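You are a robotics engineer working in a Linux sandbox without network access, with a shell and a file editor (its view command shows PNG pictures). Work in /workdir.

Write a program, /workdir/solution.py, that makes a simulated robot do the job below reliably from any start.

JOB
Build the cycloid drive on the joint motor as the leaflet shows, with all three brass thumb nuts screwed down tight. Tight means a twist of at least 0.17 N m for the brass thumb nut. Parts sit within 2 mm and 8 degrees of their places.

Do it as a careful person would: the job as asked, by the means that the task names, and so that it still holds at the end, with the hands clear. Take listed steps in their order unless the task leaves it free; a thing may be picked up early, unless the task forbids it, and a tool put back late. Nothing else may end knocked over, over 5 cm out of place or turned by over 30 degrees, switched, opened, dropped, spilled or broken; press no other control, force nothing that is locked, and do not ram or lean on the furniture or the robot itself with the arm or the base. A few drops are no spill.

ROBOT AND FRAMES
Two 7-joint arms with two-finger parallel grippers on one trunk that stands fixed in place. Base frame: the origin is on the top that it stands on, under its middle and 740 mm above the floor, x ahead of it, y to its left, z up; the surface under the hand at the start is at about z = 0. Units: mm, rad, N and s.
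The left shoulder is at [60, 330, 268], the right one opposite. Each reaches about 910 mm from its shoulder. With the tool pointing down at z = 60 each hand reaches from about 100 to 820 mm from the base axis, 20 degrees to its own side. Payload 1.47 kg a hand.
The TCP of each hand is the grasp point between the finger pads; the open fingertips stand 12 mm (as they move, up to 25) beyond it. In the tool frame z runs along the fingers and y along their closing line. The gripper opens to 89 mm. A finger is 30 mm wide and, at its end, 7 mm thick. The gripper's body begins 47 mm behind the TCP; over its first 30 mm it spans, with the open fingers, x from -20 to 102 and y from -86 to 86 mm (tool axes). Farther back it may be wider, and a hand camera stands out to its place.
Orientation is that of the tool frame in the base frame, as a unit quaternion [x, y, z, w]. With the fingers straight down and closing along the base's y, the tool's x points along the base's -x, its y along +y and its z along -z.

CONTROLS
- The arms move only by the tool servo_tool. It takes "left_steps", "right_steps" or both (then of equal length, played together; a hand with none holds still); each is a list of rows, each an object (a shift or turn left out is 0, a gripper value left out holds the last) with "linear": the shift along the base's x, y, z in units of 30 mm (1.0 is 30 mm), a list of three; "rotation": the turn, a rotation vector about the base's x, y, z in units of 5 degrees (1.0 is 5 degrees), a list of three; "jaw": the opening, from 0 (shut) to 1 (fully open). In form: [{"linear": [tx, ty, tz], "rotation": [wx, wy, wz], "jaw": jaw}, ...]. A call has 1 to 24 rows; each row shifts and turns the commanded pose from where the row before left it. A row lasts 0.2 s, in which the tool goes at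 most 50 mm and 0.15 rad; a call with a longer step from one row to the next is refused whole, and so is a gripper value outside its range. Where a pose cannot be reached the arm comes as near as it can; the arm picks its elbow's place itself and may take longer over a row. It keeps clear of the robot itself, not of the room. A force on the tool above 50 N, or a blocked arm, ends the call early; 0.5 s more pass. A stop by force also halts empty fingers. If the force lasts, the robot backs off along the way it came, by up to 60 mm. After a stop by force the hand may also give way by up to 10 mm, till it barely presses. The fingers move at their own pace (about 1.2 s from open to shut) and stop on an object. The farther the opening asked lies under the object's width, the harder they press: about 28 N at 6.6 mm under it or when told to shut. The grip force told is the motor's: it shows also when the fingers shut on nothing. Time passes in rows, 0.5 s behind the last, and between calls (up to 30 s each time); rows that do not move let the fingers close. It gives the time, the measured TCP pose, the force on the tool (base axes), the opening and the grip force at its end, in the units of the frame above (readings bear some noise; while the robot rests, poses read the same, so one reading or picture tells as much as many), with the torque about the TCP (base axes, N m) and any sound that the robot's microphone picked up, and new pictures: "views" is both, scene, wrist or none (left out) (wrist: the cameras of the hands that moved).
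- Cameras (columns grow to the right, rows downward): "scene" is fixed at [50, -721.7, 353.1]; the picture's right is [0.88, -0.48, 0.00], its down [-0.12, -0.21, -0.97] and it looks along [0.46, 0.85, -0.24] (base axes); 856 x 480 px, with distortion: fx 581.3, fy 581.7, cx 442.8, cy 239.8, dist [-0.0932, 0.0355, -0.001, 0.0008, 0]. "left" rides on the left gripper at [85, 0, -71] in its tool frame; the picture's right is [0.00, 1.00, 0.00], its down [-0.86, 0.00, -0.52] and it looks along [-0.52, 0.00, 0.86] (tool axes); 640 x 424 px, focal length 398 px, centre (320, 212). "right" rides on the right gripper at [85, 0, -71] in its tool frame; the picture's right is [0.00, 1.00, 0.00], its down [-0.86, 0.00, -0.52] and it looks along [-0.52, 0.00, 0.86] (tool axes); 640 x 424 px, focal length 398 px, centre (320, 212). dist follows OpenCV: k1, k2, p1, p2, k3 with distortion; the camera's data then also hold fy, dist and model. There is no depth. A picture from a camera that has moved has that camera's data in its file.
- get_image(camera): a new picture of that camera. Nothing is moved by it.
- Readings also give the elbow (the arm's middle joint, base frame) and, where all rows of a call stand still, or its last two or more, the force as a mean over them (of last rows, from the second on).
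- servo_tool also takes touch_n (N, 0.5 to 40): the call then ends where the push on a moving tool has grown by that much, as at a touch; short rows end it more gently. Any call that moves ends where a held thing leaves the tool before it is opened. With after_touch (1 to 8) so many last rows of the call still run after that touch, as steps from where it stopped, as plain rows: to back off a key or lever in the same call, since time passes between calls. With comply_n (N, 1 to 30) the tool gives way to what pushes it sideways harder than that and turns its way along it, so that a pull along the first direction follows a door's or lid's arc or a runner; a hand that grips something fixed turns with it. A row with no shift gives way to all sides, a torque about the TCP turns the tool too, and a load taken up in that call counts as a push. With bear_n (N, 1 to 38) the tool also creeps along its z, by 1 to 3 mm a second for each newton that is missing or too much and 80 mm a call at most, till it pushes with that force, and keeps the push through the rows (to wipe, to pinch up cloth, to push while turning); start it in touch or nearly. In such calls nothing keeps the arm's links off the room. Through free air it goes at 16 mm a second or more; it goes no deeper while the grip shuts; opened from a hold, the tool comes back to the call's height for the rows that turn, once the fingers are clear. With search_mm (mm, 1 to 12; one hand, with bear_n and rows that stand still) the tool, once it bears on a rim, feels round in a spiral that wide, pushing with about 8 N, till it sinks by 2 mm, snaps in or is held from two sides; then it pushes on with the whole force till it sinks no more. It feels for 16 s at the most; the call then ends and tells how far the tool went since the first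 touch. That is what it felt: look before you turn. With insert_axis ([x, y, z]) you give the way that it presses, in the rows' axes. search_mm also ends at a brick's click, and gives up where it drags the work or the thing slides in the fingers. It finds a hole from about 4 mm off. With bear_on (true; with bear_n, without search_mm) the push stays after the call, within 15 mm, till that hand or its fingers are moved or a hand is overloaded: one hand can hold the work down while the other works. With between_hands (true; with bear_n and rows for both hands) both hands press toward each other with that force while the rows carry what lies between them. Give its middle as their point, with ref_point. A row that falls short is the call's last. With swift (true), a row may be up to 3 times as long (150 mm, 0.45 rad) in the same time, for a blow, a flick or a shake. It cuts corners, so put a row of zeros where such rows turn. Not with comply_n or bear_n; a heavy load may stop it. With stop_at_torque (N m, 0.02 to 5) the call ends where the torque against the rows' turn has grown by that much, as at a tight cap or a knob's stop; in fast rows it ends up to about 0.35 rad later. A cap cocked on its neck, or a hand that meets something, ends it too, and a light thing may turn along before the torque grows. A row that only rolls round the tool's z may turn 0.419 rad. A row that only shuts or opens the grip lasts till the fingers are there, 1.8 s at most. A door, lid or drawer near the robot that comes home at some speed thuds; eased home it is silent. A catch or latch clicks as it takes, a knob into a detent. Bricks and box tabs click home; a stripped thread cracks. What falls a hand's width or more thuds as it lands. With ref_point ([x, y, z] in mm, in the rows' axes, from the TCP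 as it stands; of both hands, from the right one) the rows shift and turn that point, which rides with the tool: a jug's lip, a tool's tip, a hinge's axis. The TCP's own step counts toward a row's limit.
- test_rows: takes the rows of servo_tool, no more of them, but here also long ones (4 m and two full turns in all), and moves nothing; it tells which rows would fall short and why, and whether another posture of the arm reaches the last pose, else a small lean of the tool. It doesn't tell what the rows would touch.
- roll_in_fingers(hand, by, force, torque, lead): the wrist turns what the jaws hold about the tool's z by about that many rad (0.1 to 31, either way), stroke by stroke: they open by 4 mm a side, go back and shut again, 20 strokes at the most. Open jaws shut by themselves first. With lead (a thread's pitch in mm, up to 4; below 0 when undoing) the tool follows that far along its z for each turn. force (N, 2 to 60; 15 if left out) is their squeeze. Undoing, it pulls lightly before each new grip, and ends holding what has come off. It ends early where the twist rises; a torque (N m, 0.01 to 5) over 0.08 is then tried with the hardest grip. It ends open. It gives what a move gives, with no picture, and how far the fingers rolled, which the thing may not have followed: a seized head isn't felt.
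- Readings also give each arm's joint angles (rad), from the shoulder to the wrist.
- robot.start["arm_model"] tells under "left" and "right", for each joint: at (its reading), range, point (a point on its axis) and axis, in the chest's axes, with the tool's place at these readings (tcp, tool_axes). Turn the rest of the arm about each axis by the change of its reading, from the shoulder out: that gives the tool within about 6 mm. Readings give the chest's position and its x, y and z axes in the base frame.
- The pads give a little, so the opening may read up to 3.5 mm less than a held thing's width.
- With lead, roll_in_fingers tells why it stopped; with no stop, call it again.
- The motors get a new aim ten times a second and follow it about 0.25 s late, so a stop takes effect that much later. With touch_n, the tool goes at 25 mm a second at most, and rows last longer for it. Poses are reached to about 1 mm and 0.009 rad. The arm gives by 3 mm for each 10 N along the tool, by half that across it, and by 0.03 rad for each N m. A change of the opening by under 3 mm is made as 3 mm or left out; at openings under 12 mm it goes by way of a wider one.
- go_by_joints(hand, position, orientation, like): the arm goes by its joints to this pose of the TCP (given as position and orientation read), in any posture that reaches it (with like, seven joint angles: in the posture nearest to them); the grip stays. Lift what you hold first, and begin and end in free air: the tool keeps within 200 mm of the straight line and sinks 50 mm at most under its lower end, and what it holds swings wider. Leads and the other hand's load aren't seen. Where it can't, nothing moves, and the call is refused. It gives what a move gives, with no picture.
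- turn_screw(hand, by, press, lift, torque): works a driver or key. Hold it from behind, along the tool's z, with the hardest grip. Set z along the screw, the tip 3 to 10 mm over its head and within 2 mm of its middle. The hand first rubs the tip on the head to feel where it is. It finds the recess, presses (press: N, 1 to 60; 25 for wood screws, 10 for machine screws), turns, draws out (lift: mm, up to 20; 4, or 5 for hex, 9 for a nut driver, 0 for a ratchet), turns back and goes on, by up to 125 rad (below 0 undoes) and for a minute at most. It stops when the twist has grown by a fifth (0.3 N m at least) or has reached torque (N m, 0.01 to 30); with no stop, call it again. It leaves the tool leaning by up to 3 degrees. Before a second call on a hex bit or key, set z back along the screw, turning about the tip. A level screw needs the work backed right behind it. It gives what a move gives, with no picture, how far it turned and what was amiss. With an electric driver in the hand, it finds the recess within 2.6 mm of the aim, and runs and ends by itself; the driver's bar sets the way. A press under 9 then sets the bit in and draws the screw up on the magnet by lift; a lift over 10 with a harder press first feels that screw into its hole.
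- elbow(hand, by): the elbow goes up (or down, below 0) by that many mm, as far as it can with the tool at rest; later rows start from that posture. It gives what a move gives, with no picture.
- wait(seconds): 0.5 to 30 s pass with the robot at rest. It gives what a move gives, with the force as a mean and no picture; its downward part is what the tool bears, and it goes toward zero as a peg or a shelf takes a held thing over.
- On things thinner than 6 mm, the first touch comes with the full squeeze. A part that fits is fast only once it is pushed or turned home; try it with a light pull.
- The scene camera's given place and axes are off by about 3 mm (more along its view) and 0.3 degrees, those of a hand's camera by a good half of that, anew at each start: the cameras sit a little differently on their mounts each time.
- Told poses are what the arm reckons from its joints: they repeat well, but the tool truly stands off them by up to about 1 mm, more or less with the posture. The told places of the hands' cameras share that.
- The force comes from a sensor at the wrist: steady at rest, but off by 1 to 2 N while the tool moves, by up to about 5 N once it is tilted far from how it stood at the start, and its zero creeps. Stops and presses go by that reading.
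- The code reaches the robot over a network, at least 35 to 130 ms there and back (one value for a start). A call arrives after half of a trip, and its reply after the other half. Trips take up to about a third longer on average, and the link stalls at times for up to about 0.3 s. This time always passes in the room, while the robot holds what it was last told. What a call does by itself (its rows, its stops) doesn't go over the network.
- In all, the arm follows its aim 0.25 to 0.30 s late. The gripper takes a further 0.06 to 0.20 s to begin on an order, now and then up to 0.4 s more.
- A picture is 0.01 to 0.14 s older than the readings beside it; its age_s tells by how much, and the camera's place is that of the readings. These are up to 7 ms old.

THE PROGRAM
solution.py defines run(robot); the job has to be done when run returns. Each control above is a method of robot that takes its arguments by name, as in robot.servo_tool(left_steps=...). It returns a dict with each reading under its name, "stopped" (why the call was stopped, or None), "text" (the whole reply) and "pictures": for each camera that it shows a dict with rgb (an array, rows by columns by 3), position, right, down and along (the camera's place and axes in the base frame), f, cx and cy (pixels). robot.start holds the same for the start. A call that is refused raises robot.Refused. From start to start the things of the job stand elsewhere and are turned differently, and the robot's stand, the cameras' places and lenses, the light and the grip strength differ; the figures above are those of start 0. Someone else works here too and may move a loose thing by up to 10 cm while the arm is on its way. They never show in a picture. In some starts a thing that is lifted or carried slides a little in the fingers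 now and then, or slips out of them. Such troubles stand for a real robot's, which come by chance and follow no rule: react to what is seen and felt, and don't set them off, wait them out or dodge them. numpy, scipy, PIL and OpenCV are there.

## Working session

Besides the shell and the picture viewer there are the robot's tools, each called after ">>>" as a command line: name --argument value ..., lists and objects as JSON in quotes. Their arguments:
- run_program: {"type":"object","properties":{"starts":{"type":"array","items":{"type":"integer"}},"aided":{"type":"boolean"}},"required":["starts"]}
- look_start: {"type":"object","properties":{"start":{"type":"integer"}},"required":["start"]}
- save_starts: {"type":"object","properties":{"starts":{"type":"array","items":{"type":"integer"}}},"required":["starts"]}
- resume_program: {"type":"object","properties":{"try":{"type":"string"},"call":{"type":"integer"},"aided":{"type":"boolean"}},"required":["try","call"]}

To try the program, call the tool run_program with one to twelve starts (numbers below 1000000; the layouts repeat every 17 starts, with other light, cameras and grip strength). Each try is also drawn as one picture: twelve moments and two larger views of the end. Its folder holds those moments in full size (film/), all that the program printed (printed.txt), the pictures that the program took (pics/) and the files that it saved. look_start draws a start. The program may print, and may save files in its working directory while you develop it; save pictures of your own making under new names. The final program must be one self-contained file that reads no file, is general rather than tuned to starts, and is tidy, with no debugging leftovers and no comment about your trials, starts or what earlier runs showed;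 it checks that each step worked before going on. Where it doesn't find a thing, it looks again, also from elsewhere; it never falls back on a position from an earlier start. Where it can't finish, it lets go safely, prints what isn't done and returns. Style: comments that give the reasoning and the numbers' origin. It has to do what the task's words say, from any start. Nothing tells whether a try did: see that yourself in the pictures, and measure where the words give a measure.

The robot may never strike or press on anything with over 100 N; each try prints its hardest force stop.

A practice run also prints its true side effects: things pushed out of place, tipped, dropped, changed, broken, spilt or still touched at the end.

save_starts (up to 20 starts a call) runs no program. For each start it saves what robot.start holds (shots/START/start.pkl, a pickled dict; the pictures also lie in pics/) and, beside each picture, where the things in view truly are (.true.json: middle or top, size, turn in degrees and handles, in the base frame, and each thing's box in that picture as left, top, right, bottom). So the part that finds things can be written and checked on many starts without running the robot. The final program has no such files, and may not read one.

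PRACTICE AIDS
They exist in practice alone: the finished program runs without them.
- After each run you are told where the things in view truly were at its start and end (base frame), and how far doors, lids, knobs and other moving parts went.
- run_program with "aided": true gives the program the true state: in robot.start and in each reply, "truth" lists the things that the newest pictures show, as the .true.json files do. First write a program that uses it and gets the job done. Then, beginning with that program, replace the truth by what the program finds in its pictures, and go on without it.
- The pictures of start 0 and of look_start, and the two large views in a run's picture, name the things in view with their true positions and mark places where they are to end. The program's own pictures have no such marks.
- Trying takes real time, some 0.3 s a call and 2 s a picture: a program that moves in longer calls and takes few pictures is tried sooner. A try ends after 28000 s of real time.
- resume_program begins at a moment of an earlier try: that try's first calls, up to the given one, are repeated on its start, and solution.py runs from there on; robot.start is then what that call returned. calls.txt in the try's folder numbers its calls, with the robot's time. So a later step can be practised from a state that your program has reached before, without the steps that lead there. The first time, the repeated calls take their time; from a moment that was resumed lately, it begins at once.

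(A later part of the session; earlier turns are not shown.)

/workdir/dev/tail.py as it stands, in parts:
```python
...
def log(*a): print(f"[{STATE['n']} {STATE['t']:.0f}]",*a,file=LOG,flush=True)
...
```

>>> run_program --starts '[51,52,53,54,55,56,57,58]' --aided true

```text
start 51: the program ran to its end; ended at 639 s after 404 calls; force stops 0; side effects: none; picture: runs/039_start51/film.png
truly, at the start (base frame, mm): bronze roller middle [397.0, 255.0, 7.0], turned -110.0 degrees; bronze roller middle [221.0, 187.0, 7.0], turned 35.0 degrees; bronze roller middle [102.0, 256.0, 7.0], turned 118.0 degrees; bronze roller middle [553.0, 264.0, 7.0], turned 132.0 degrees; bronze roller middle [392.0, 136.0, 7.0], turned -126.0 degrees; bronze roller middle [360.0, 454.0, 7.0], turned 80.0 degrees; bronze roller middle [363.0, 354.0, 7.0], turned -90.0 degrees; bronze roller middle [425.0, 188.0, 7.0], turned -5.0 degrees; small bearing middle [266.0, -175.0, 7.0], turned 74.0 degrees; large bearing middle [488.0, 16.0, 5.0], turned -72.0 degrees; lobed disc middle [332.0, -166.0, 9.0], turned -86.0 degrees; output hub middle [174.0, -219.0, 25.0], turned 143.0 degrees; three-armed cover middle [471.0, -170.0, 9.0], turned -89.0 degrees; brass thumb nut middle [198.0, -113.0, 7.0], turned 128.0 degrees; brass thumb nut middle [421.0, 373.0, 7.0], turned -65.0 degrees; brass thumb nut middle [262.0, 131.0, 7.0], turned -130.0 degrees
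truly, at the end (base frame, mm): bronze roller middle [397.0, 255.0, 7.0], turned -110.0 degrees; bronze roller middle [221.0, 187.0, 7.0], turned 35.0 degrees; bronze roller middle [102.0, 256.0, 7.0], turned 118.0 degrees; bronze roller middle [553.0, 264.0, 7.0], turned 132.0 degrees; bronze roller middle [360.0, 454.0, 7.0], turned 80.0 degrees; bronze roller middle [363.0, 354.0, 7.0], turned -90.0 degrees; bronze roller middle [425.0, 188.0, 7.0], turned -5.0 degrees; small bearing middle [335.0, 27.0, 53.0], turned 90.0 degrees; large bearing middle [488.0, 16.0, 5.0], turned -72.0 degrees; lobed disc middle [335.0, 28.0, 55.0], turned -89.0 degrees; output hub middle [224.0, -175.0, 21.0], turned 78.0 degrees; three-armed cover middle [471.0, -170.0, 9.0], turned -89.0 degrees; brass thumb nut middle [198.0, -113.0, 7.0], turned 128.0 degrees; brass thumb nut middle [421.0, 373.0, 7.0], turned -65.0 degrees; brass thumb nut middle [262.0, 131.0, 7.0], turned -130.0 degrees
Not finished: there is no free place to put the hub down. Still to be put on: {'roller': 8, 'hub': 1, 'large bearing': 1, 'cover': 1, 'nut': 3}

start 52: the program ran to its end; ended at 852 s after 502 calls; force stops 0; side effects: none; picture: runs/039_start52/film.png
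truly, at the start (base frame, mm): bronze roller middle [448.0, 132.0, 7.0], turned -132.0 degrees; bronze roller middle [381.0, 278.0, 7.0], turned -77.0 degrees; bronze roller middle [196.0, 221.0, 7.0], turned -14.0 degrees; bronze roller middle [323.0, 224.0, 7.0], turned -44.0 degrees; bronze roller middle [523.0, 52.0, 7.0], turned -118.0 degrees; bronze roller middle [491.0, -8.0, 7.0], turned -136.0 degrees; bronze roller middle [278.0, 272.0, 7.0], turned 82.0 degrees; bronze roller middle [470.0, 45.0, 7.0], turned 144.0 degrees; small bearing middle [141.0, 55.0, 7.0], turned -31.0 degrees; large bearing middle [136.0, -182.0, 5.0], turned 144.0 degrees; lobed disc middle [347.0, -124.0, 9.0], turned -70.0 degrees; output hub middle [331.0, -236.0, 25.0], turned 86.0 degrees; three-armed cover middle [474.0, -185.0, 9.0], turned -94.0 degrees; brass thumb nut middle [277.0, 149.0, 7.0], turned -88.0 degrees; brass thumb nut middle [315.0, 415.0, 7.0], turned 179.0 degrees; brass thumb nut middle [208.0, 93.0, 7.0], turned -30.0 degrees
truly, at the end (base frame, mm): bronze roller middle [448.0, 132.0, 7.0], turned -132.0 degrees; bronze roller middle [381.0, 278.0, 7.0], turned -77.0 degrees; bronze roller middle [196.0, 221.0, 7.0], turned -14.0 degrees; bronze roller middle [323.0, 224.0, 7.0], turned -44.0 degrees; bronze roller middle [523.0, 52.0, 7.0], turned -118.0 degrees; bronze roller middle [491.0, -8.0, 7.0], turned -136.0 degrees; bronze roller middle [278.0, 272.0, 7.0], turned 82.0 degrees; bronze roller middle [470.0, 45.0, 7.0], turned 144.0 degrees; small bearing middle [335.0, 27.0, 53.0], turned 6.0 degrees; large bearing middle [136.0, -182.0, 5.0], turned 144.0 degrees; lobed disc middle [439.0, -104.0, 12.0], turned 46.0 degrees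; output hub middle [331.0, -236.0, 25.0], turned 86.0 degrees; three-armed cover middle [476.0, -188.0, 9.0], turned -97.0 degrees; brass thumb nut middle [277.0, 149.0, 7.0], turned -88.0 degrees; brass thumb nut middle [315.0, 415.0, 7.0], turned 179.0 degrees; brass thumb nut middle [208.0, 93.0, 7.0], turned -30.0 degrees
Not finished: the disc could not be put in its place. Still to be put on: {'roller': 8, 'disc': 1, 'hub': 1, 'large bearing': 1, 'cover': 1, 'nut': 3}

start 53: the program ran to its end; ended at 1097 s after 735 calls; force stops 0; side effects: none; picture: runs/039_start53/film.png
truly, at the start (base frame, mm): bronze roller middle [523.0, 314.0, 7.0], turned -16.0 degrees; bronze roller middle [448.0, 249.0, 7.0], turned 36.0 degrees; bronze roller middle [379.0, 285.0, 7.0], turned -81.0 degrees; bronze roller middle [397.0, 169.0, 7.0], turned 62.0 degrees; bronze roller middle [288.0, 376.0, 7.0], turned 168.0 degrees; bronze roller middle [224.0, 348.0, 7.0], turned -162.0 degrees; bronze roller middle [414.0, 384.0, 7.0], turned 131.0 degrees; bronze roller middle [487.0, 314.0, 7.0], turned 155.0 degrees; small bearing middle [142.0, -224.0, 7.0], turned 144.0 degrees; large bearing middle [297.0, -312.0, 5.0], turned 156.0 degrees; lobed disc middle [480.0, 131.0, 9.0], turned 68.0 degrees; output hub middle [174.0, -156.0, 25.0], turned 163.0 degrees; three-armed cover middle [435.0, -174.0, 9.0], turned -19.0 degrees; brass thumb nut middle [456.0, 47.0, 7.0], turned -59.0 degrees; brass thumb nut middle [220.0, 114.0, 7.0], turned 155.0 degrees; brass thumb nut middle [347.0, 469.0, 7.0], turned -142.0 degrees
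truly, at the end (base frame, mm): bronze roller middle [523.0, 314.0, 7.0], turned -16.0 degrees; bronze roller middle [448.0, 249.0, 7.0], turned 36.0 degrees; bronze roller middle [379.0, 285.0, 7.0], turned -81.0 degrees; bronze roller middle [397.0, 169.0, 7.0], turned 62.0 degrees; bronze roller middle [288.0, 376.0, 7.0], turned 168.0 degrees; bronze roller middle [224.0, 348.0, 7.0], turned -162.0 degrees; bronze roller middle [414.0, 384.0, 7.0], turned 131.0 degrees; bronze roller middle [487.0, 314.0, 7.0], turned 155.0 degrees; large bearing middle [335.0, 30.0, 74.0], turned 146.0 degrees; lobed disc middle [333.0, 27.0, 55.0], turned 13.0 degrees; output hub middle [335.0, 30.0, 73.0], turned -38.0 degrees; three-armed cover middle [328.0, 43.0, 80.0], turned 30.0 degrees; brass thumb nut middle [303.0, 85.0, 88.0], turned 33.0 degrees; brass thumb nut middle [398.0, 30.0, 88.0], turned -172.0 degrees; brass thumb nut middle [347.0, 469.0, 7.0], turned -142.0 degrees
The drive is built and its three nuts are tight.

start 54: the program ran to its end; ended at 624 s after 374 calls; force stops 0; side effects: none; picture: runs/039_start54/film.png
truly, at the start (base frame, mm): bronze roller middle [545.0, 184.0, 7.0], turned 163.0 degrees; bronze roller middle [160.0, 367.0, 7.0], turned 73.0 degrees; bronze roller middle [482.0, 256.0, 7.0], turned 147.0 degrees; bronze roller middle [436.0, 323.0, 7.0], turned -34.0 degrees; bronze roller middle [434.0, 76.0, 7.0], turned -107.0 degrees; bronze roller middle [332.0, 140.0, 7.0], turned -89.0 degrees; bronze roller middle [332.0, 278.0, 7.0], turned 176.0 degrees; bronze roller middle [203.0, 150.0, 7.0], turned -6.0 degrees; small bearing middle [462.0, -9.0, 7.0], turned 89.0 degrees; large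 bearing middle [400.0, -331.0, 5.0], turned -55.0 degrees; lobed disc middle [218.0, -94.0, 9.0], turned 160.0 degrees; output hub middle [264.0, -262.0, 25.0], turned 79.0 degrees; three-armed cover middle [478.0, -127.0, 9.0], turned 100.0 degrees; brass thumb nut middle [507.0, -13.0, 7.0], turned 147.0 degrees; brass thumb nut middle [410.0, 199.0, 7.0], turned -161.0 degrees; brass thumb nut middle [174.0, 201.0, 7.0], turned 103.0 degrees
truly, at the end (base frame, mm): bronze roller middle [545.0, 184.0, 7.0], turned 163.0 degrees; bronze roller middle [482.0, 256.0, 7.0], turned 147.0 degrees; bronze roller middle [436.0, 323.0, 7.0], turned -34.0 degrees; bronze roller middle [434.0, 76.0, 7.0], turned -107.0 degrees; bronze roller middle [332.0, 140.0, 7.0], turned -89.0 degrees; bronze roller middle [332.0, 278.0, 7.0], turned 176.0 degrees; bronze roller middle [203.0, 150.0, 7.0], turned -6.0 degrees; small bearing middle [335.0, 27.0, 53.0], turned 180.0 degrees; large bearing middle [400.0, -331.0, 5.0], turned -55.0 degrees; lobed disc middle [337.0, 26.0, 55.0], turned 167.0 degrees; output hub middle [328.0, -86.0, 21.0], turned 21.0 degrees; three-armed cover middle [478.0, -127.0, 9.0], turned 100.0 degrees; brass thumb nut middle [507.0, -13.0, 7.0], turned 147.0 degrees; brass thumb nut middle [410.0, 199.0, 7.0], turned -161.0 degrees; brass thumb nut middle [174.0, 201.0, 7.0], turned 103.0 degrees
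Not finished: there is no free place to put the hub down. Still to be put on: {'roller': 8, 'hub': 1, 'large bearing': 1, 'cover': 1, 'nut': 3}

start 55: the program ran to its end; ended at 735 s after 423 calls; force stops 0; side effects: none; picture: runs/039_start55/film.png
truly, at the start (base frame, mm): bronze roller middle [492.0, -87.0, 7.0], turned 83.0 degrees; bronze roller middle [459.0, 245.0, 7.0], turned -134.0 degrees; bronze roller middle [530.0, 175.0, 7.0], turned -61.0 degrees; bronze roller middle [524.0, 136.0, 7.0], turned -28.0 degrees; bronze roller middle [243.0, 232.0, 7.0], turned 103.0 degrees; bronze roller middle [222.0, 302.0, 7.0], turned 145.0 degrees; bronze roller middle [633.0, 230.0, 7.0], turned -46.0 degrees; bronze roller middle [290.0, 250.0, 7.0], turned -132.0 degrees; small bearing middle [522.0, 34.0, 7.0], turned -115.0 degrees; large bearing middle [194.0, -211.0, 5.0], turned -41.0 degrees; lobed disc middle [245.0, 146.0, 9.0], turned 72.0 degrees; output hub middle [238.0, -103.0, 25.0], turned -160.0 degrees; three-armed cover middle [401.0, -148.0, 9.0], turned -87.0 degrees; brass thumb nut middle [371.0, 343.0, 7.0], turned 103.0 degrees; brass thumb nut middle [449.0, 149.0, 7.0], turned 71.0 degrees; brass thumb nut middle [421.0, 260.0, 7.0], turned -174.0 degrees
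truly, at the end (base frame, mm): bronze roller middle [492.0, -87.0, 7.0], turned 83.0 degrees; bronze roller middle [459.0, 245.0, 7.0], turned -134.0 degrees; bronze roller middle [530.0, 175.0, 7.0], turned -61.0 degrees; bronze roller middle [524.0, 136.0, 7.0], turned -28.0 degrees; bronze roller middle [243.0, 232.0, 7.0], turned 103.0 degrees; bronze roller middle [222.0, 302.0, 7.0], turned 145.0 degrees; bronze roller middle [633.0, 230.0, 7.0], turned -46.0 degrees; bronze roller middle [290.0, 250.0, 7.0], turned -132.0 degrees; small bearing middle [335.0, 27.0, 53.0], turned 123.0 degrees; large bearing middle [194.0, -211.0, 5.0], turned -41.0 degrees; lobed disc middle [335.0, 26.0, 55.0], turned 63.0 degrees; output hub middle [284.0, -148.0, 21.0], turned 17.0 degrees; three-armed cover middle [401.0, -148.0, 9.0], turned -87.0 degrees; brass thumb nut middle [371.0, 343.0, 7.0], turned 103.0 degrees; brass thumb nut middle [449.0, 149.0, 7.0], turned 71.0 degrees; brass thumb nut middle [421.0, 260.0, 7.0], turned -174.0 degrees
Not finished: there is no free place to put the hub down. Still to be put on: {'roller': 8, 'hub': 1, 'large bearing': 1, 'cover': 1, 'nut': 3}

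start 56: the program ran to its end; ended at 693 s after 430 calls; force stops 0; side effects: none; picture: runs/039_start56/film.png
truly, at the start (base frame, mm): bronze roller middle [304.0, 99.0, 7.0], turned -83.0 degrees; bronze roller middle [175.0, 121.0, 7.0], turned -101.0 degrees; bronze roller middle [399.0, 130.0, 7.0], turned -29.0 degrees; bronze roller middle [292.0, 356.0, 7.0], turned -171.0 degrees; bronze roller middle [466.0, -145.0, 7.0], turned 96.0 degrees; bronze roller middle [223.0, -82.0, 7.0], turned -176.0 degrees; bronze roller middle [205.0, 268.0, 7.0], turned 46.0 degrees; bronze roller middle [481.0, 139.0, 7.0], turned 149.0 degrees; small bearing middle [338.0, -343.0, 7.0], turned 41.0 degrees; large bearing middle [510.0, -24.0, 5.0], turned -77.0 degrees; lobed disc middle [204.0, -177.0, 9.0], turned -154.0 degrees; output hub middle [141.0, -12.0, 25.0], turned 56.0 degrees; three-armed cover middle [458.0, -266.0, 9.0], turned -96.0 degrees; brass thumb nut middle [232.0, 114.0, 7.0], turned 88.0 degrees; brass thumb nut middle [150.0, 233.0, 7.0], turned -90.0 degrees; brass thumb nut middle [212.0, 325.0, 7.0], turned -21.0 degrees
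truly, at the end (base frame, mm): bronze roller middle [304.0, 99.0, 7.0], turned -83.0 degrees; bronze roller middle [175.0, 121.0, 7.0], turned -101.0 degrees; bronze roller middle [399.0, 130.0, 7.0], turned -29.0 degrees; bronze roller middle [292.0, 356.0, 7.0], turned -171.0 degrees; bronze roller middle [466.0, -145.0, 7.0], turned 96.0 degrees; bronze roller middle [223.0, -82.0, 7.0], turned -176.0 degrees; bronze roller middle [205.0, 268.0, 7.0], turned 46.0 degrees; bronze roller middle [481.0, 139.0, 7.0], turned 149.0 degrees; small bearing middle [335.0, -23.0, 53.0], turned 94.0 degrees; large bearing middle [510.0, -24.0, 5.0], turned -77.0 degrees; lobed disc middle [336.0, -24.0, 55.0], turned 168.0 degrees; output hub middle [260.0, 343.0, 22.0], turned 33.0 degrees; three-armed cover middle [458.0, -266.0, 9.0], turned -96.0 degrees; brass thumb nut middle [232.0, 114.0, 7.0], turned 88.0 degrees; brass thumb nut middle [150.0, 233.0, 7.0], turned -90.0 degrees; brass thumb nut middle [212.0, 325.0, 7.0], turned -21.0 degrees
Not finished: GAVE UP. Still to be put on: {'roller': 8, 'hub': 1, 'large bearing': 1, 'cover': 1, 'nut': 3}

start 57: the program ran to its end; ended at 948 s after 556 calls; force stops 0; side effects: none; picture: runs/039_start57/film.png
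truly, at the start (base frame, mm): bronze roller middle [286.0, 249.0, 7.0], turned 40.0 degrees; bronze roller middle [412.0, 161.0, 7.0], turned 3.0 degrees; bronze roller middle [439.0, 334.0, 7.0], turned 61.0 degrees; bronze roller middle [181.0, 122.0, 7.0], turned -127.0 degrees; bronze roller middle [214.0, -71.0, 7.0], turned 75.0 degrees; bronze roller middle [451.0, -24.0, 7.0], turned 50.0 degrees; bronze roller middle [357.0, 201.0, 7.0], turned -177.0 degrees; bronze roller middle [136.0, 199.0, 7.0], turned 85.0 degrees; small bearing middle [222.0, 50.0, 7.0], turned -180.0 degrees; large bearing middle [161.0, -21.0, 5.0], turned -76.0 degrees; lobed disc middle [238.0, -178.0, 9.0], turned -148.0 degrees; output hub middle [442.0, -303.0, 25.0], turned -87.0 degrees; three-armed cover middle [417.0, -183.0, 9.0], turned 15.0 degrees; brass thumb nut middle [570.0, 298.0, 7.0], turned -166.0 degrees; brass thumb nut middle [469.0, 226.0, 7.0], turned 23.0 degrees; brass thumb nut middle [462.0, 29.0, 7.0], turned 148.0 degrees
truly, at the end (base frame, mm): bronze roller middle [286.0, 249.0, 7.0], turned 40.0 degrees; bronze roller middle [412.0, 161.0, 7.0], turned 3.0 degrees; bronze roller middle [439.0, 334.0, 7.0], turned 61.0 degrees; bronze roller middle [181.0, 122.0, 7.0], turned -127.0 degrees; bronze roller middle [214.0, -71.0, 7.0], turned 75.0 degrees; bronze roller middle [451.0, -24.0, 7.0], turned 50.0 degrees; bronze roller middle [357.0, 201.0, 7.0], turned -177.0 degrees; bronze roller middle [136.0, 199.0, 7.0], turned 85.0 degrees; small bearing middle [335.0, 27.0, 53.0], turned -61.0 degrees; large bearing middle [161.0, -21.0, 5.0], turned -76.0 degrees; lobed disc middle [336.0, 26.0, 55.0], turned 168.0 degrees; output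 hub middle [337.0, -81.0, 22.0], turned -89.0 degrees; three-armed cover middle [417.0, -183.0, 9.0], turned 15.0 degrees; brass thumb nut middle [570.0, 298.0, 7.0], turned -166.0 degrees; brass thumb nut middle [469.0, 226.0, 7.0], turned 23.0 degrees; brass thumb nut middle [462.0, 29.0, 7.0], turned 148.0 degrees
Not finished: GAVE UP. Still to be put on: {'roller': 8, 'hub': 1, 'large bearing': 1, 'cover': 1, 'nut': 3}

start 58: the program ran to its end; ended at 1425 s after 947 calls; force stops 0; side effects: none; picture: runs/039_start58/film.png
truly, at the start (base frame, mm): bronze roller middle [513.0, 153.0, 7.0], turned 140.0 degrees; bronze roller middle [154.0, 377.0, 7.0], turned -79.0 degrees; bronze roller middle [417.0, 346.0, 7.0], turned 89.0 degrees; bronze roller middle [234.0, 119.0, 7.0], turned 41.0 degrees; bronze roller middle [316.0, 421.0, 7.0], turned 105.0 degrees; bronze roller middle [449.0, 231.0, 7.0], turned -173.0 degrees; bronze roller middle [158.0, 63.0, 7.0], turned 61.0 degrees; bronze roller middle [505.0, 92.0, 7.0], turned -112.0 degrees; small bearing middle [459.0, 20.0, 7.0], turned 28.0 degrees; large bearing middle [382.0, -236.0, 5.0], turned -10.0 degrees; lobed disc middle [501.0, -83.0, 9.0], turned 169.0 degrees; output hub middle [400.0, -108.0, 25.0], turned 35.0 degrees; three-armed cover middle [246.0, -39.0, 9.0], turned -100.0 degrees; brass thumb nut middle [463.0, 287.0, 7.0], turned -166.0 degrees; brass thumb nut middle [505.0, 6.0, 7.0], turned 107.0 degrees; brass thumb nut middle [297.0, 303.0, 7.0], turned 42.0 degrees
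truly, at the end (base frame, mm): 
Not finished: there is no free place to put the nut down. Still to be put on: {'roller': 8, 'nut': 2}
```

```bash
cd /workdir/dev; cat > flow.sh <<'E'
for d in "$@"; do echo "== $d"; grep -v "   test\|located\|likeliest\|calibrate\|go_by_joints\|home_in" /workdir/runs/$d/log.txt | sed 's/  */ /g' | awk -v from="${FROM:-.}" '
$0 ~ from {on=1} !on {next}
/travel no/ {t++; next} t {print "  travel no x" t; t=0}
/sort_out/ {print $1,$2,$3,$4; next}
/identified/ && !ENVIRON["ID"] {next}
/touch_n/ && !/left the tool/ {next}
{print substr($0,1,135)}'; done
E
FROM="DROPPED hub" sh flow.sh 039_start51 039_start54 039_start55 039_start56 039_start57
```

```text
== 039_start51
[239 333] DROPPED hub [ 262.6 -127.8 116.8] 1
[240 336] ELBOW [-35. 162. 494.1] forecast [ 55. 214. 542.] most 495 [ 262.19 -128.21 162.14 -1.14 -0. ] [-0.79 -0.66 1.73 1.98 0.72 1.
[240 336] travel RAISED Missed()
[269 370] sort_out 13/14
[296 410] sort_out 14/14
[300 431] approach hub [496. 20. 36.] tilt 0.00 yaw 0.00 left [496. 20. 57.1 -1.05 0. ] cost -9.0 elbow [103.9 176. 519. ] swing -100
[306 438] examine RAISED Missed()
[334 470] sort_out 13/14
[362 510] sort_out 13/14
[380 549] hunt hub* [ 232.44 -178.23 12.69] tilt 2.09 yaw 2.83
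[386 591] approach hub* [ 232.44 -178.23 12.69] tilt 2.09 yaw 2.83 right [ 245.29 -182.36 33.79 -0.31 0. ] cost 14.6 elbow [-144. -351.
[399 611] pick hub* [-13.48 -0. -20.81] tilt 2.07 yaw -3.14 w 23.5 at [ 246. -182.6 81.2]
[399 611] set_aside RAISED Trouble('there is no free place to put the hub down')
[399 611] set_aside RAISED Trouble('there is no free place to put the hub down')
[404 639] cpu 190 grip 21.4 21.8 elbow y (512.0, 2, [352.0, 299.7, 359.2])
== 039_start54
[264 378] DROPPED hub [334.2 -53.1 168.4] 1
[265 380] travel RAISED Missed()
[293 414] sort_out 13/14
[320 453] sort_out 13/14
[338 490] hunt hub* [328.51 -75.7 15.91] tilt 2.07 yaw -1.78
[344 533] approach hub* [328.51 -75.7 15.91] tilt 2.07 yaw -1.78 left [330.86 -64.7 37.01 -1.78 0. ] cost 18.4 elbow [ 24.9 213.9 539.9
[353 547] pick None
[357 562] approach hub* [328.59 -75.18 16.53] tilt 2.09 yaw -1.80 left [331.6 -62.01 37.63 -1.8 0. ] cost 28.8 elbow [ 35.1 222.1 544. 
[369 582] pick hub* [ 14.27 0. -21.85] tilt 2.09 yaw 0.00 w 23.8 at [333.9 -62.5 82.7]
[369 582] set_aside RAISED Trouble('there is no free place to put the hub down')
[369 582] set_aside RAISED Trouble('there is no free place to put the hub down')
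[374 624] cpu 376 grip 28.4 28.2 elbow y (484.9, 1, [322.0, 222.1, 371.2])
== 039_start55
[327 526] DROPPED hub [282.1 -43.6 153.9] 0
[327 526] travel RAISED Missed()
[355 561] sort_out 13/14
[382 601] sort_out 13/14
[400 641] hunt hub* [ 277.76 -140.15 16. ] tilt 2.06 yaw -0.98
[407 686] approach hub* [ 277.76 -140.15 16. ] tilt 2.06 yaw -0.98 right [ 270.21 -128.96 37.1 2.16 0. ] cost 13.5 elbow [ -26. -417.8 
[418 705] pick hub* [-12.84 0. -21.47] tilt 2.06 yaw -3.14 w 23.7 at [ 270.6 -129.5 82.4]
[418 705] set_aside RAISED Trouble('there is no free place to put the hub down')
[418 705] set_aside RAISED Trouble('there is no free place to put the hub down')
[423 735] cpu 228 grip 25.6 25.5 elbow y (433.1, 1, [353.8, 167.5, 362.6])
== 039_start56
[239 341] DROPPED hub [225.4 -1.3 126.3] 1
[240 343] travel RAISED Missed()
[270 380] sort_out 14/14
[274 396] approach hub [516. -20. 36.] tilt 0.00 yaw 0.00 right [516. -20. 57.1 2.62 0. ] cost -7.1 elbow [ 174. -264.9 535.1] swing -1
[280 404] examine RAISED Missed()
[310 439] sort_out 13/14
[337 476] sort_out 13/14
[353 511] hunt hub* [267.26 337.88 14.88] tilt 2.06 yaw 2.53
[353 511] approach hub* [267.26 337.88 14.88] tilt 2.06 yaw 2.53 NONE
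[353 511] pick RAISED Missed()
[383 580] sort_out 13/14
[410 618] sort_out 13/14
[426 654] hunt hub* [267.74 338.11 15.77] tilt 2.07 yaw 2.53
[426 654] approach hub* [267.74 338.11 15.77] tilt 2.07 yaw 2.53 NONE
[426 654] pick RAISED Missed()
[430 693] cpu 256 grip 22.7 23.8 elbow y (480.0, 1, [313.3, 234.4, 384.0])
== 039_start57
[329 512] DROPPED hub [ 432.9 -148.5 117.2] 1
[330 514] travel RAISED Missed()
[359 549] sort_out 13/14
[386 587] sort_out 13/14
[404 627] hunt hub* [345.15 -75.6 15.96] tilt 2.07 yaw -2.60
[404 627] approach hub* [345.15 -75.6 15.96] tilt 2.07 yaw -2.60 NONE
[404 627] pick RAISED Missed()
[433 690] sort_out 13/14
[460 729] sort_out 13/14
[478 768] hunt hub* [344.89 -75.61 16.13] tilt 2.07 yaw -2.60
[478 768] approach hub* [344.89 -75.61 16.13] tilt 2.07 yaw -2.60 NONE
[478 768] pick RAISED Missed()
[508 834] sort_out 13/14
[535 873] sort_out 13/14
[553 912] hunt hub* [344.68 -75.89 15.63] tilt 2.07 yaw -2.61
[553 912] approach hub* [344.68 -75.89 15.63] tilt 2.07 yaw -2.61 NONE
[553 912] pick RAISED Missed()
[556 948] cpu 422 grip 28.3 28.7 elbow y (514.0, 1, [381.5, 261.3, 321.1])
```

```bash
cd /workdir/dev; FROM="DROPPED disc" ID=1 sh flow.sh 039_start52 | head -50; FROM="DROPPED hub" sh flow.sh 039_start53 039_start58; for s in 51 54 55 56 57; do FROM="DROPPED" sh flow.sh 039_start$s | awk '/DROPPED hub/{exit} /DROPPED|BUILT|hunt|set_aside|RAISED Tr|examine|None|False/'; done
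```

```text
== 039_start52
[166 254] DROPPED disc [335.7 28.5 119. ] 0
[166 254] travel RAISED Missed()
[195 290] sort_out 15/15
[198 306] approach disc [ 426. -108. 14.] tilt 0.00 yaw 0.00 right [ 426. -108. 35.3 1.83 0. ] cost -9.9 elbow [ 79.1 -316.9 565. ] swi
[200 307] identified disc [ 432.99 -112.38 14.08] tilt 0.00 yaw 0.35 share 0.45
[203 310] identified disc [ 434. -112.76 14.09] tilt 0.00 yaw 0.37 share 0.27
[204 312] examine RAISED Missed()
[233 349] sort_out 14/15
[260 388] sort_out 15/15
[263 410] approach disc [432. -98. 14.] tilt 0.00 yaw 0.00 right [432. -98. 35.3 1.57 0. ] cost -10.0 elbow [ 88.8 -312. 563.9] swing 0
[265 411] identified disc [ 432.06 -106.01 14. ] tilt 0.00 yaw 0.04 share 0.23
[266 413] examine RAISED Missed()
[295 448] sort_out 14/15
[323 488] sort_out 14/15
[341 527] identified disc* [ 431.23 -107.3 25.21] tilt 0.24 yaw 0.34 share 0.70
[341 527] identified disc* [421.44 -89.81 10.11] tilt 0.05 yaw 0.39 share 0.18
[341 527] identified disc* [438.11 -85.43 23.96] tilt 0.07 yaw -0.04 share 0.21
[341 527] hunt disc* [ 431.23 -107.3 25.21] tilt 0.24 yaw 0.34
[347 570] approach disc* [ 431.23 -107.3 25.21] tilt 0.24 yaw 0.34 right [431.23 -93.8 46.31 1.57 0. ] cost -5.2 elbow [ 86. -310.9 564
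[349 571] identified disc* [ 431.02 -106.87 29.3 ] tilt 0.17 yaw 0.36 share 0.81
[352 575] identified disc* [ 431.74 -106.71 29.92] tilt 0.15 yaw 0.34 share 0.71
[359 585] pick None
[362 596] approach disc* [ 431.74 -106.71 29.92] tilt 0.15 yaw 0.34 right [428.83 -95.84 51.02 -1.31 0. ] cost -7.5 elbow [ 78. -311. 5
[364 597] identified disc* [ 431.36 -106.07 23.22] tilt 0.21 yaw 0.34 share 0.77
[367 602] identified disc* [ 431.71 -106.19 25.98] tilt 0.27 yaw 0.33 share 0.77
[374 612] pick None
[376 621] approach disc* [ 431.71 -106.19 25.98] tilt 0.27 yaw 0.33 right [438.46 -94.5 50.08 1.05 0. ] cost -5.0 elbow [ 88.1 -308.9 5
[378 622] identified disc* [ 436.19 -106.16 27.52] tilt 0.24 yaw 0.39 share 0.81
[381 627] identified disc* [ 436.48 -105.39 30.31] tilt 0.24 yaw 0.39 share 0.69
[387 636] pick None
[389 643] approach disc* [ 436.48 -105.39 30.31] tilt 0.24 yaw 0.39 right [429.73 -93.7 51.41 2.09 0. ] cost -5.8 elbow [ 80.9 -312. 56
[391 644] identified disc* [ 437.54 -107.58 27.7 ] tilt 0.11 yaw 0.38 share 0.80
[394 648] identified disc* [ 437.51 -106.52 29.12] tilt 0.18 yaw 0.37 share 0.68
[400 658] pick None
[403 671] approach disc* [ 437.51 -106.52 29.12] tilt 0.18 yaw 0.37 right [440.42 -95.65 50.22 -1.83 0. ] cost -6.5 elbow [ 87.1 -307.9
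[405 672] identified disc* [ 437.43 -105.77 26.49] tilt 0.25 yaw 0.36 share 0.78
[408 677] identified disc* [ 437.49 -105.74 26.07] tilt 0.26 yaw 0.36 share 0.78
[414 686] pick None
[417 699] approach disc* [ 437.49 -105.74 26.07] tilt 0.26 yaw 0.36 right [437.49 -94.49 47.17 1.57 0. ] cost 0.3 elbow [ 89. -309. 564
[419 700] identified disc* [ 436.61 -108.43 25.71] tilt 0.11 yaw 0.38 share 0.81
[422 704] identified disc* [ 436.66 -106.31 29.36] tilt 0.18 yaw 0.38 share 0.70
[428 714] pick None
[430 723] approach disc* [ 436.66 -106.31 29.36] tilt 0.18 yaw 0.38 right [ 426.92 -100.68 53.46 -0.52 0. ] cost -5.4 elbow [ 71.8 -312
[432 724] identified disc* [ 436.88 -105.53 24.34] tilt 0.24 yaw 0.36 share 0.80
[435 728] identified disc* [ 437.28 -105.8 25.81] tilt 0.26 yaw 0.36 share 0.78
[441 738] pick None
[443 745] approach disc* [ 437.28 -105.8 25.81] tilt 0.26 yaw 0.36 right [434.95 -97.1 49.91 -1.31 0. ] cost 2.9 elbow [ 82.1 -308. 564
[445 746] identified disc* [441.18 -98.66 21.88] tilt 0.19 yaw 0.36 share 0.79
[448 750] identified disc* [441.38 -99.56 25.46] tilt 0.22 yaw 0.36 share 0.78
== 039_start53
[309 441] DROPPED hub [268.1 -40.5 155.6] 0
[309 441] travel RAISED Missed()
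[338 476] sort_out 14/14
  travel no x4
[341 491] approach hub [ 98. -118. 36.] tilt 0.00 yaw 0.00 right [ 98. -118. 57.1 0.26 0. ] cost -8.1 elbow [-173.1 -441. 416.1] swing 
[351 506] pick hub [ -0.74 -0. -21.5 ] tilt 0.01 yaw 0.65 w 24.0 at [ 98.4 -117.3 102.5]
[363 535] servo_tool right {'bear_n': 12, 'search_mm': 3} [335.4, 29.4, 105.0] [-0.6, -0.7, 0.7] 24.0 stopped in row 4 (right hand): it
[363 535] insert hub True yaw 1.22 off [ 0.33 1.56 -0.64] w 24.0
[367 539] BUILT False hub
  travel no x40
[376 563] approach large bearing [ 296. -312. 5.] tilt 0.00 yaw 0.00 right [ 306. -312. 26.65 0. 0. ] cost -9.7 elbow [-110. -353.9 511
[386 574] pick large bearing [ -9.92 0. -21.38] tilt 0.00 yaw 0.00 w 36.8 at [ 306.8 -312.5 42.7]
[391 581] set_aside large bearing [ 370. -330. 5.] tilt 0.00 yaw 0.00 hand [ 379.92 -330. 106.46 0. 0. ]
[393 583] approach large bearing [ 370. -330. 5.] tilt 0.00 yaw 0.00 right [ 370. -330. 26.65 0. 0. ] cost -12.8 elbow [ -37.3 -342.9 5
[406 598] pick large bearing [ -0.32 0. -21.29] tilt 0.00 yaw 0.00 w 36.8 at [ 370. -331.1 42.9]
[411 602] DROPPED large bearing [ 400.1 -233.6 52.3] 0
[411 602] travel RAISED Missed()
[440 639] sort_out 13/13
[443 654] approach large bearing [ 396. -248. 5.] tilt 0.00 yaw 0.00 right [ 396. -248. 26.65 1.31 0. ] cost -10.4 elbow [ 11. -371. 55
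[453 666] pick large bearing [ 0.15 0. -20.93] tilt 0.00 yaw -1.31 w 36.8 at [ 395.7 -248.8 42.2]
[462 678] insert large bearing True yaw 0.92 off [0.54 0.07 0.28] w 36.8
[466 682] BUILT False large bearing
[469 687] approach cover [ 429.73 -189.21 12.5 ] tilt 0.00 yaw 1.25 right [ 429.73 -189.21 31.48 0.26 0. ] cost -13.6 elbow [ 56.2 -342
[472 690] examine RAISED Missed()
[502 724] sort_out 12/12
[505 737] approach cover [ 483.1 -195.46 12.5 ] tilt 0.00 yaw 1.26 right [ 483.1 -195.46 31.48 0.79 0. ] cost -10.5 elbow [ 96.9 -318. 
[515 749] pick cover [ 0.16 0. -18.88] tilt 0.00 yaw 0.48 w 48.8 at [ 482.9 -194.7 47.6]
[520 752] DROPPED cover [ 464.9 -144.5 47.1] 0
[520 752] travel RAISED Missed()
[550 790] sort_out 12/12
[553 803] approach cover [ 477.23 -178.1 12.5 ] tilt 0.00 yaw 1.32 right [ 477.23 -178.1 31.48 0.52 0. ] cost -10.8 elbow [ 98. -315.1 
[564 816] pick cover [ -0.67 -0. -18.55] tilt 0.00 yaw 0.80 w 48.8 at [ 477. -177.9 47. ]
[572 830] insert cover True yaw 1.30 off [ 0.32 0.67 -0.01] w 48.8
[576 833] BUILT False cover
[583 847] approach nut [458. 46. 7.5] tilt 0.00 yaw 0.00 left [458. 46. 28.6 -0.52 0. ] cost -10.1 elbow [ 64.1 178. 524.2] swing -121
[593 858] pick nut [ 0.38 0. -20.75] tilt 0.00 yaw 0.52 w 24.0 at [457.5 45.6 43.3]
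[598 863] ELBOW [ 98.9 252.1 552.2] forecast [141. 304. 553.] most 495 [437.63 39.38 137.1 -0.57 0.85] [-1.56 -0.15 2.27 2.79 0.07 -0.5
[599 865] DROPPED nut [437.3 39.4 136.3] 1
[600 867] travel RAISED Missed()
[628 901] sort_out 11/11
[632 913] approach nut [220. 114. 7.5] tilt 0.00 yaw 0.00 left [220. 114. 28.6 -1.05 0. ] cost -10.0 elbow [-189.1 230. 397.1] swing -2
[635 916] ELBOW [-134.2 263.8 484. ] forecast [-182. 219. 400.] most 495 [220.52 113.33 73.59 -1.05 -0. ] [-0.09 -0.81 1.18 2.85 0.96 0
[642 925] pick nut [ -0.24 0. -21.08] tilt 0.00 yaw 1.05 w 24.0 at [220.2 112.9 44.5]
[650 934] insert nut True yaw -0.79 off [ 0.64 -0.55 0.4 ] w 23.6
[651 962] roll_in_fingers left {'by': 6, 'force': 15, 'torque': 0.25, 'lead': 1} [397.9, 30.0, 110.2] [0.2, 0.1, -0.5] 35.6 ['fingers r
[654 964] BUILT False nut
[656 966] approach nut [490. 6. 7.5] tilt 0.00 yaw 0.00 left [490. 6. 28.6 -1.05 0. ] cost -11.0 elbow [ 99.1 153. 503.9] swing -118
[666 978] pick nut [ 0.56 -0. -21.63] tilt 0.00 yaw 1.05 w 23.2 at [488.8 4.7 44.7]
[672 984] DROPPED nut [407.2 33.3 147. ] 1
[673 986] travel RAISED Missed()
[701 1020] sort_out 10/10
[705 1034] approach nut [516. -18. 7.5] tilt 0.00 yaw 0.00 right [516. -18. 28.6 3.14 0. ] cost -6.6 elbow [ 171.8 -247.9 531. ] swing 
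[717 1047] pick nut [ 0.93 -0. -20.81] tilt 0.01 yaw 3.14 w 23.6 at [516.3 -18.4 44.4]
[727 1059] insert nut True yaw 1.05 off [-0.05 0.44 0.36] w 23.6
[728 1087] roll_in_fingers right {'by': 6, 'force': 15, 'torque': 0.25, 'lead': 1} [303.6, 84.4, 110.2] [-0.4, -0.4, 0.3] 35.6 ['finger
[731 1089] BUILT False nut
[735 1097] cpu 145 grip 28.4 28.5 elbow y (550.1, 217, [400.2, 339.7, 359.9])
== 039_start58
[245 355] DROPPED hub [390.9 -7.1 116.4] 1
[246 358] travel RAISED Missed()
[276 397] sort_out 14/14
[280 413] approach hub [470. 106. 36.] tilt 0.00 yaw 0.00 left [470. 106. 57.1 -0.52 0. ] cost -10.5 elbow [ 66. 211.9 541.2] swing -10
[286 420] examine REPLAN
[287 421] pick None
[291 434] approach hub [460.53 98.45 16.96] tilt 2.05 yaw -1.89 left [466.02 114.97 30.91 1.25 -0.7 ] cost -2.0 elbow [172.9 429.9 523.
[304 455] pick hub [ -3.82 -0. -20.88] tilt 1.35 yaw 3.14 w 23.7 at [473.8 142.2 63.9]
[309 464] set_aside hub [401.39 -21.5 36. ] tilt 0.00 yaw -2.45 hand [332.15 -79.82 85.29 0.7 1.15]
[313 476] approach hub [401.39 -21.5 36. ] tilt 0.00 yaw -2.45 left [401.39 -21.5 57.1 -0.79 0. ] cost -11.6 elbow [ 27.9 175. 520. ] s
[323 490] pick hub [ -0.29 0. -21.34] tilt 0.00 yaw 1.66 w 23.7 at [401.3 -23.8 101.8]
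[331 500] insert hub True yaw -0.64 off [ 0.73 0.05 -0.31] w 23.7
[335 504] BUILT False hub
[341 514] approach large bearing [ 382. -236. 5.] tilt 0.00 yaw 0.00 right [ 382. -236. 26.65 1.05 0. ] cost -10.5 elbow [ -4.9 -356.9 
[352 526] pick large bearing [ -0.1 0. -21.7] tilt 0.00 yaw -1.04 w 36.8 at [ 381.2 -235.8 42. ]
[357 529] DROPPED large bearing [ 390.5 -208.5 42.1] 0
[357 529] travel RAISED Missed()
[386 563] sort_out 13/13
[389 577] approach large bearing [ 394. -210. 5.] tilt 0.00 yaw 0.00 right [ 394. -210. 26.65 0.26 0. ] cost -11.5 elbow [ 14. -341. 56
[401 590] pick large bearing [ 0.58 -0. -22.05] tilt 0.00 yaw -0.25 w 36.8 at [ 393.6 -212.2 43.3]
[410 603] insert large bearing True yaw 1.03 off [ 0.65 0.31 -0.53] w 36.8
[414 606] BUILT False large bearing
[417 611] approach cover [230.42 -35.97 12.5 ] tilt 0.00 yaw 1.93 right [230.42 -35.97 31.48 1.05 0. ] cost -13.3 elbow [ -12.9 -362.7 
[427 623] pick cover [ 0.3 -0. -19.04] tilt 0.00 yaw 0.87 w 48.8 at [230. -35.6 47.5]
[432 628] DROPPED cover [323.8 115.7 137. ] 0
[432 628] travel RAISED Missed()
[462 664] sort_out 11/12
[489 696] sort_out 12/12
[493 716] approach cover [277.02 29.15 12.5 ] tilt 0.00 yaw -0.02 left [277.02 29.15 31.48 -1.57 0. ] cost -11.2 elbow [-95. 224. 499.]
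[496 718] examine RAISED Missed()
[524 752] sort_out 11/12
[552 789] sort_out 11/12
[570 820] hunt cover* [301.4 63.3 55.91] tilt 0.23 yaw -0.03
[576 864] approach cover* [301.4 63.3 55.91] tilt 0.23 yaw -0.03 left [298.48 52.43 74.89 -1.83 0. ] cost -7.8 elbow [-82.1 241. 514.1]
[586 883] pick cover* [-10.85 0. -19.38] tilt 0.23 yaw 1.80 w 48.8 at [298. 51.8 121.2]
[591 892] set_aside cover [255.05 -53.22 12.5 ] tilt 0.00 yaw 0.20 hand [254.73 -64.07 128.29 -1.6 -0. ]
[593 895] approach cover [255.05 -53.22 12.5 ] tilt 0.00 yaw 0.20 left [255.05 -53.22 31.48 -1.05 0. ] cost -11.8 elbow [-77.2 205.2 50
[604 907] pick cover [ 0.17 0. -19.2 ] tilt 0.00 yaw 1.24 w 48.8 at [253.2 -50.2 47.4]
[613 921] insert cover True yaw -1.24 off [ 0.23 -0.71 -0.39] w 48.8
[617 924] BUILT False cover
[620 929] approach nut [298. 302. 7.5] tilt 0.00 yaw 0.00 left [298. 302. 28.6 -0. 0. ] cost -11.5 elbow [-98. 146. 441.] swing -201
[632 942] pick nut [ -0.08 -0. -21.34] tilt 0.01 yaw -0.00 w 23.2 at [298.1 302.5 44.5]
[637 948] DROPPED nut [389.1 162.2 126.9] 0
[637 948] travel RAISED Missed()
[666 980] sort_out 11/11
[670 992] approach nut [502. 192. 7.5] tilt 0.00 yaw 0.00 left [502. 192. 28.6 -1.05 0. ] cost -9.9 elbow [122. 326.9 559. ] swing 16
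[680 1002] pick nut [ 0.19 0. -21.17] tilt 0.00 yaw 1.05 w 23.2 at [501.3 192.5 45.4]
[689 1018] servo_tool left {'bear_n': 12, 'search_mm': 3} [390.8, 135.2, 108.7] [-0.5, -0.3, 0.9] 23.2 stopped in row 4 (left hand): it
[695 1031] servo_tool left {'bear_n': 12, 'search_mm': 3} [397.1, 130.9, 110.1] [-0.8, -0.8, 0.7] 23.2 stopped in row 4 (left hand): it
[696 1032] insert nut False yaw -0.54 off [ 3.05 0.04 18.69] w 23.2
[701 1040] set_aside nut [456.06 162.55 7.5 ] tilt 0.00 yaw 1.15 hand [451.83 161.77 106.6 0.1 0. ]
[705 1050] approach nut [456.06 162.55 7.5 ] tilt 0.00 yaw 1.15 left [456.06 162.55 28.6 -0.26 0. ] cost -13.0 elbow [ 46.7 196. 534.1]
[717 1064] pick nut [ -0.02 -0. -21.31] tilt 0.00 yaw 0.26 w 23.9 at [456.3 160.6 45.4]
[729 1078] servo_tool left {'bear_n': 12, 'search_mm': 3} [399.4, 128.4, 103.2] [-0.4, 0.1, 0.9] 23.7 stopped in row 4 (left hand): it 
[736 1088] servo_tool left {'bear_n': 12, 'search_mm': 3} [400.1, 128.4, 102.3] [-0.3, 0.0, 1.2] 23.7 stopped in row 4 (left hand): it 
[737 1089] insert nut False yaw -0.52 off [ 3.29 -0.73 14.74] w 23.7
[742 1098] set_aside nut [456.06 162.55 7.5 ] tilt 0.00 yaw 0.36 hand [455.19 162.08 108.79 0.1 0. ]
[744 1100] approach nut [456.06 162.55 7.5 ] tilt 0.00 yaw 0.36 left [456.06 162.55 28.6 -0.26 0. ] cost -13.0 elbow [ 49.1 217.1 543. 
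[754 1111] pick nut [ -0.45 -0. -21.64] tilt 0.00 yaw 0.62 w 23.9 at [454.7 161.7 45. ]
[763 1122] servo_tool left {'bear_n': 12, 'search_mm': 3} [399.6, 128.4, 104.6] [0.1, -0.6, 0.5] 23.9 stopped in row 4 (left hand): it 
[769 1137] servo_tool left {'bear_n': 12, 'search_mm': 3} [393.2, 133.9, 108.2] [0.4, -0.4, -0.5] 23.9 stopped in row 4 (left hand): it
[770 1138] insert nut False yaw -0.49 off [-2.91 4.71 14.77] w 23.9
[775 1146] set_aside nut [456.06 162.55 7.5 ] tilt 0.00 yaw 0.72 hand [454.5 161.97 109.03 0.1 0. ]
[779 1156] approach nut [456.06 162.55 7.5 ] tilt 0.00 yaw 0.72 left [456.06 162.55 28.6 -0.26 0. ] cost -13.0 elbow [ 60.9 256.2 555.9
[789 1167] pick nut [ -0.12 0. -21.1 ] tilt 0.01 yaw 0.98 w 23.9 at [456.6 165.7 44.6]
[793 1171] ELBOW [119. 384.1 554.8] forecast [ 39. 250. 554.] most 596 [395.4 129.86 125.69 -0.46 -0. ] [-1.4 0.28 1.94 2.46 -0.36 0.81
[800 1183] servo_tool left {'bear_n': 12, 'search_mm': 3} [400.1, 129.0, 103.8] [0.3, 0.0, 0.4] 23.9 stopped in row 4 (left hand): it s
[806 1192] servo_tool left {'bear_n': 12, 'search_mm': 3} [400.3, 128.9, 102.2] [0.6, -0.8, 0.4] 23.7 stopped in row 4 (left hand): it 
[807 1194] insert nut False yaw -0.46 off [ 4.23 -0.64 15.6 ] w 23.7
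[812 1202] set_aside nut [456.06 162.55 7.5 ] tilt 0.00 yaw 1.08 hand [454.33 161.93 107.95 0.1 0. ]
[816 1212] approach nut [456.06 162.55 7.5 ] tilt 0.00 yaw 1.08 left [456.06 162.55 28.6 -0.26 0. ] cost -13.0 elbow [ 45.9 197.1 533.8
[826 1223] pick nut [ -0.38 -0. -21.84] tilt 0.01 yaw 0.26 w 23.2 at [453.4 160.6 44.9]
[835 1236] servo_tool left {'bear_n': 12, 'search_mm': 3} [399.5, 128.6, 104.7] [0.6, -0.8, 0.1] 23.2 stopped in row 4 (left hand): it 
[841 1245] servo_tool left {'bear_n': 12, 'search_mm': 3} [400.0, 127.8, 103.2] [1.2, -0.5, 0.4] 23.2 stopped in row 4 (left hand): it 
[842 1247] insert nut False yaw -0.52 off [ 2.98 -0.68 14.34] w 23.2
[847 1255] set_aside nut [456.06 162.55 7.5 ] tilt 0.00 yaw 0.36 hand [455.61 162.19 110.11 0.1 0. ]
[849 1258] approach nut [456.06 162.55 7.5 ] tilt 0.00 yaw 0.36 left [456.06 162.55 28.6 -0.26 0. ] cost -13.0 elbow [ 48.9 217. 543.1]
[860 1269] pick nut [ 0.21 -0. -21.01] tilt 0.00 yaw 0.62 w 23.9 at [454.9 162.5 44. ]
[872 1286] servo_tool left {'bear_n': 12, 'search_mm': 3} [395.6, 130.5, 111.1] [-0.1, -0.3, 0.3] 23.2 stopped in row 4 (left hand): it
[872 1286] insert nut True yaw -0.49 off [0.67 0.33 0.31] w 23.2
[873 1313] roll_in_fingers left {'by': 6, 'force': 15, 'torque': 0.25, 'lead': 1} [397.8, 129.4, 111.5] [0.2, -0.4, -0.9] 35.6 ['finger
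[876 1315] BUILT False nut
[880 1325] approach nut [464. 286. 7.5] tilt 0.00 yaw 0.00 left [464. 286. 28.6 -0. 0. ] cost -13.5 elbow [ 60. 218.9 544. ] swing -110
[891 1336] pick nut [ 0.55 -0. -21.19] tilt 0.00 yaw -0.00 w 23.2 at [464.4 287.2 44.4]
[896 1342] DROPPED nut [331.7 192.7 126.1] 0
[896 1342] travel RAISED Missed()
[925 1377] sort_out 10/10
  travel no x6
[929 1388] approach nut [280. 308. 7.5] tilt 0.00 yaw 0.00 left [280. 308. 28.6 0.79 0. ] cost -8.5 elbow [-86. 99.1 386.9] swing -245
[932 1392] ELBOW [-79.9 237. 513.9] forecast [-65. 286. 535.] most 596 [280.18 308.38 73.59 0.79 0. ] [-0.39 -0.73 0.67 3.05 0.61 0.81 
[935 1394] ELBOW [-81. 237. 513.] forecast [-76. 297. 531.] most 596 [280.14 308.48 73.61 0.79 0. ] [-0.39 -0.73 0.67 3.06 0.61 0.81 0.
[941 1402] pick nut [ 0.2 0. -21.49] tilt 0.00 yaw -0.79 w 23.7 at [279.9 307.8 45.1]
  travel no x12
[943 1403] carry False
  travel no x80
[943 1403] set_aside RAISED Trouble('there is no free place to put the nut down')
  travel no x80
[943 1403] set_aside RAISED Trouble('there is no free place to put the nut down')
[947 1425] cpu 274 grip 28.5 28.2 elbow y (552.9, 187, [399.7, 340.3, 359.8])
[85 122] DROPPED small bearing [311.7 -81. 97.5] 0
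[138 198] BUILT False small bearing
[156 217] DROPPED disc [ 341.5 -122. 51.3] 0
[214 295] BUILT False disc
[86 128] DROPPED small bearing [431.1 4. 137.9] 1
[142 215] BUILT False small bearing
[164 245] DROPPED disc [237.1 -76.9 94.5] 0
[219 326] BUILT False disc
[86 129] DROPPED small bearing [410. 38.3 138.8] 1
[142 214] BUILT False small bearing
[164 247] DROPPED disc [335.3 26.8 122.2] 0
[237 361] hunt disc* [321.07 52.89 80.04] tilt 0.10 yaw 0.80
[252 406] pick None
[262 427] examine REPLAN
[263 428] pick None
[284 472] set_aside disc [183.2 -13.11 14. ] tilt 0.00 yaw 0.72 hand [205.83 -44.2 110.69 2.2 0.5 ]
[309 503] BUILT False disc
[85 122] DROPPED small bearing [ 366.6 -275. 44.4] 0
[140 204] BUILT False small bearing
[166 241] DROPPED disc [ 244.2 -141.9 83.2] 0
[220 315] BUILT False disc
[84 118] DROPPED small bearing [226.2 50.8 67.2] 0
[144 207] BUILT False small bearing
[165 237] DROPPED disc [324.4 -7.1 132.2] 0
[238 346] hunt disc* [397.04 -50.74 23.32] tilt 0.04 yaw 0.04
[257 404] pick None
[265 417] examine REPLAN
[266 418] pick None
[283 449] set_aside disc [ 295.87 -133.43 14. ] tilt 0.00 yaw -0.01 hand [ 295.55 -144.45 120.59 -1.6 -0. ]
[311 487] BUILT False disc
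```

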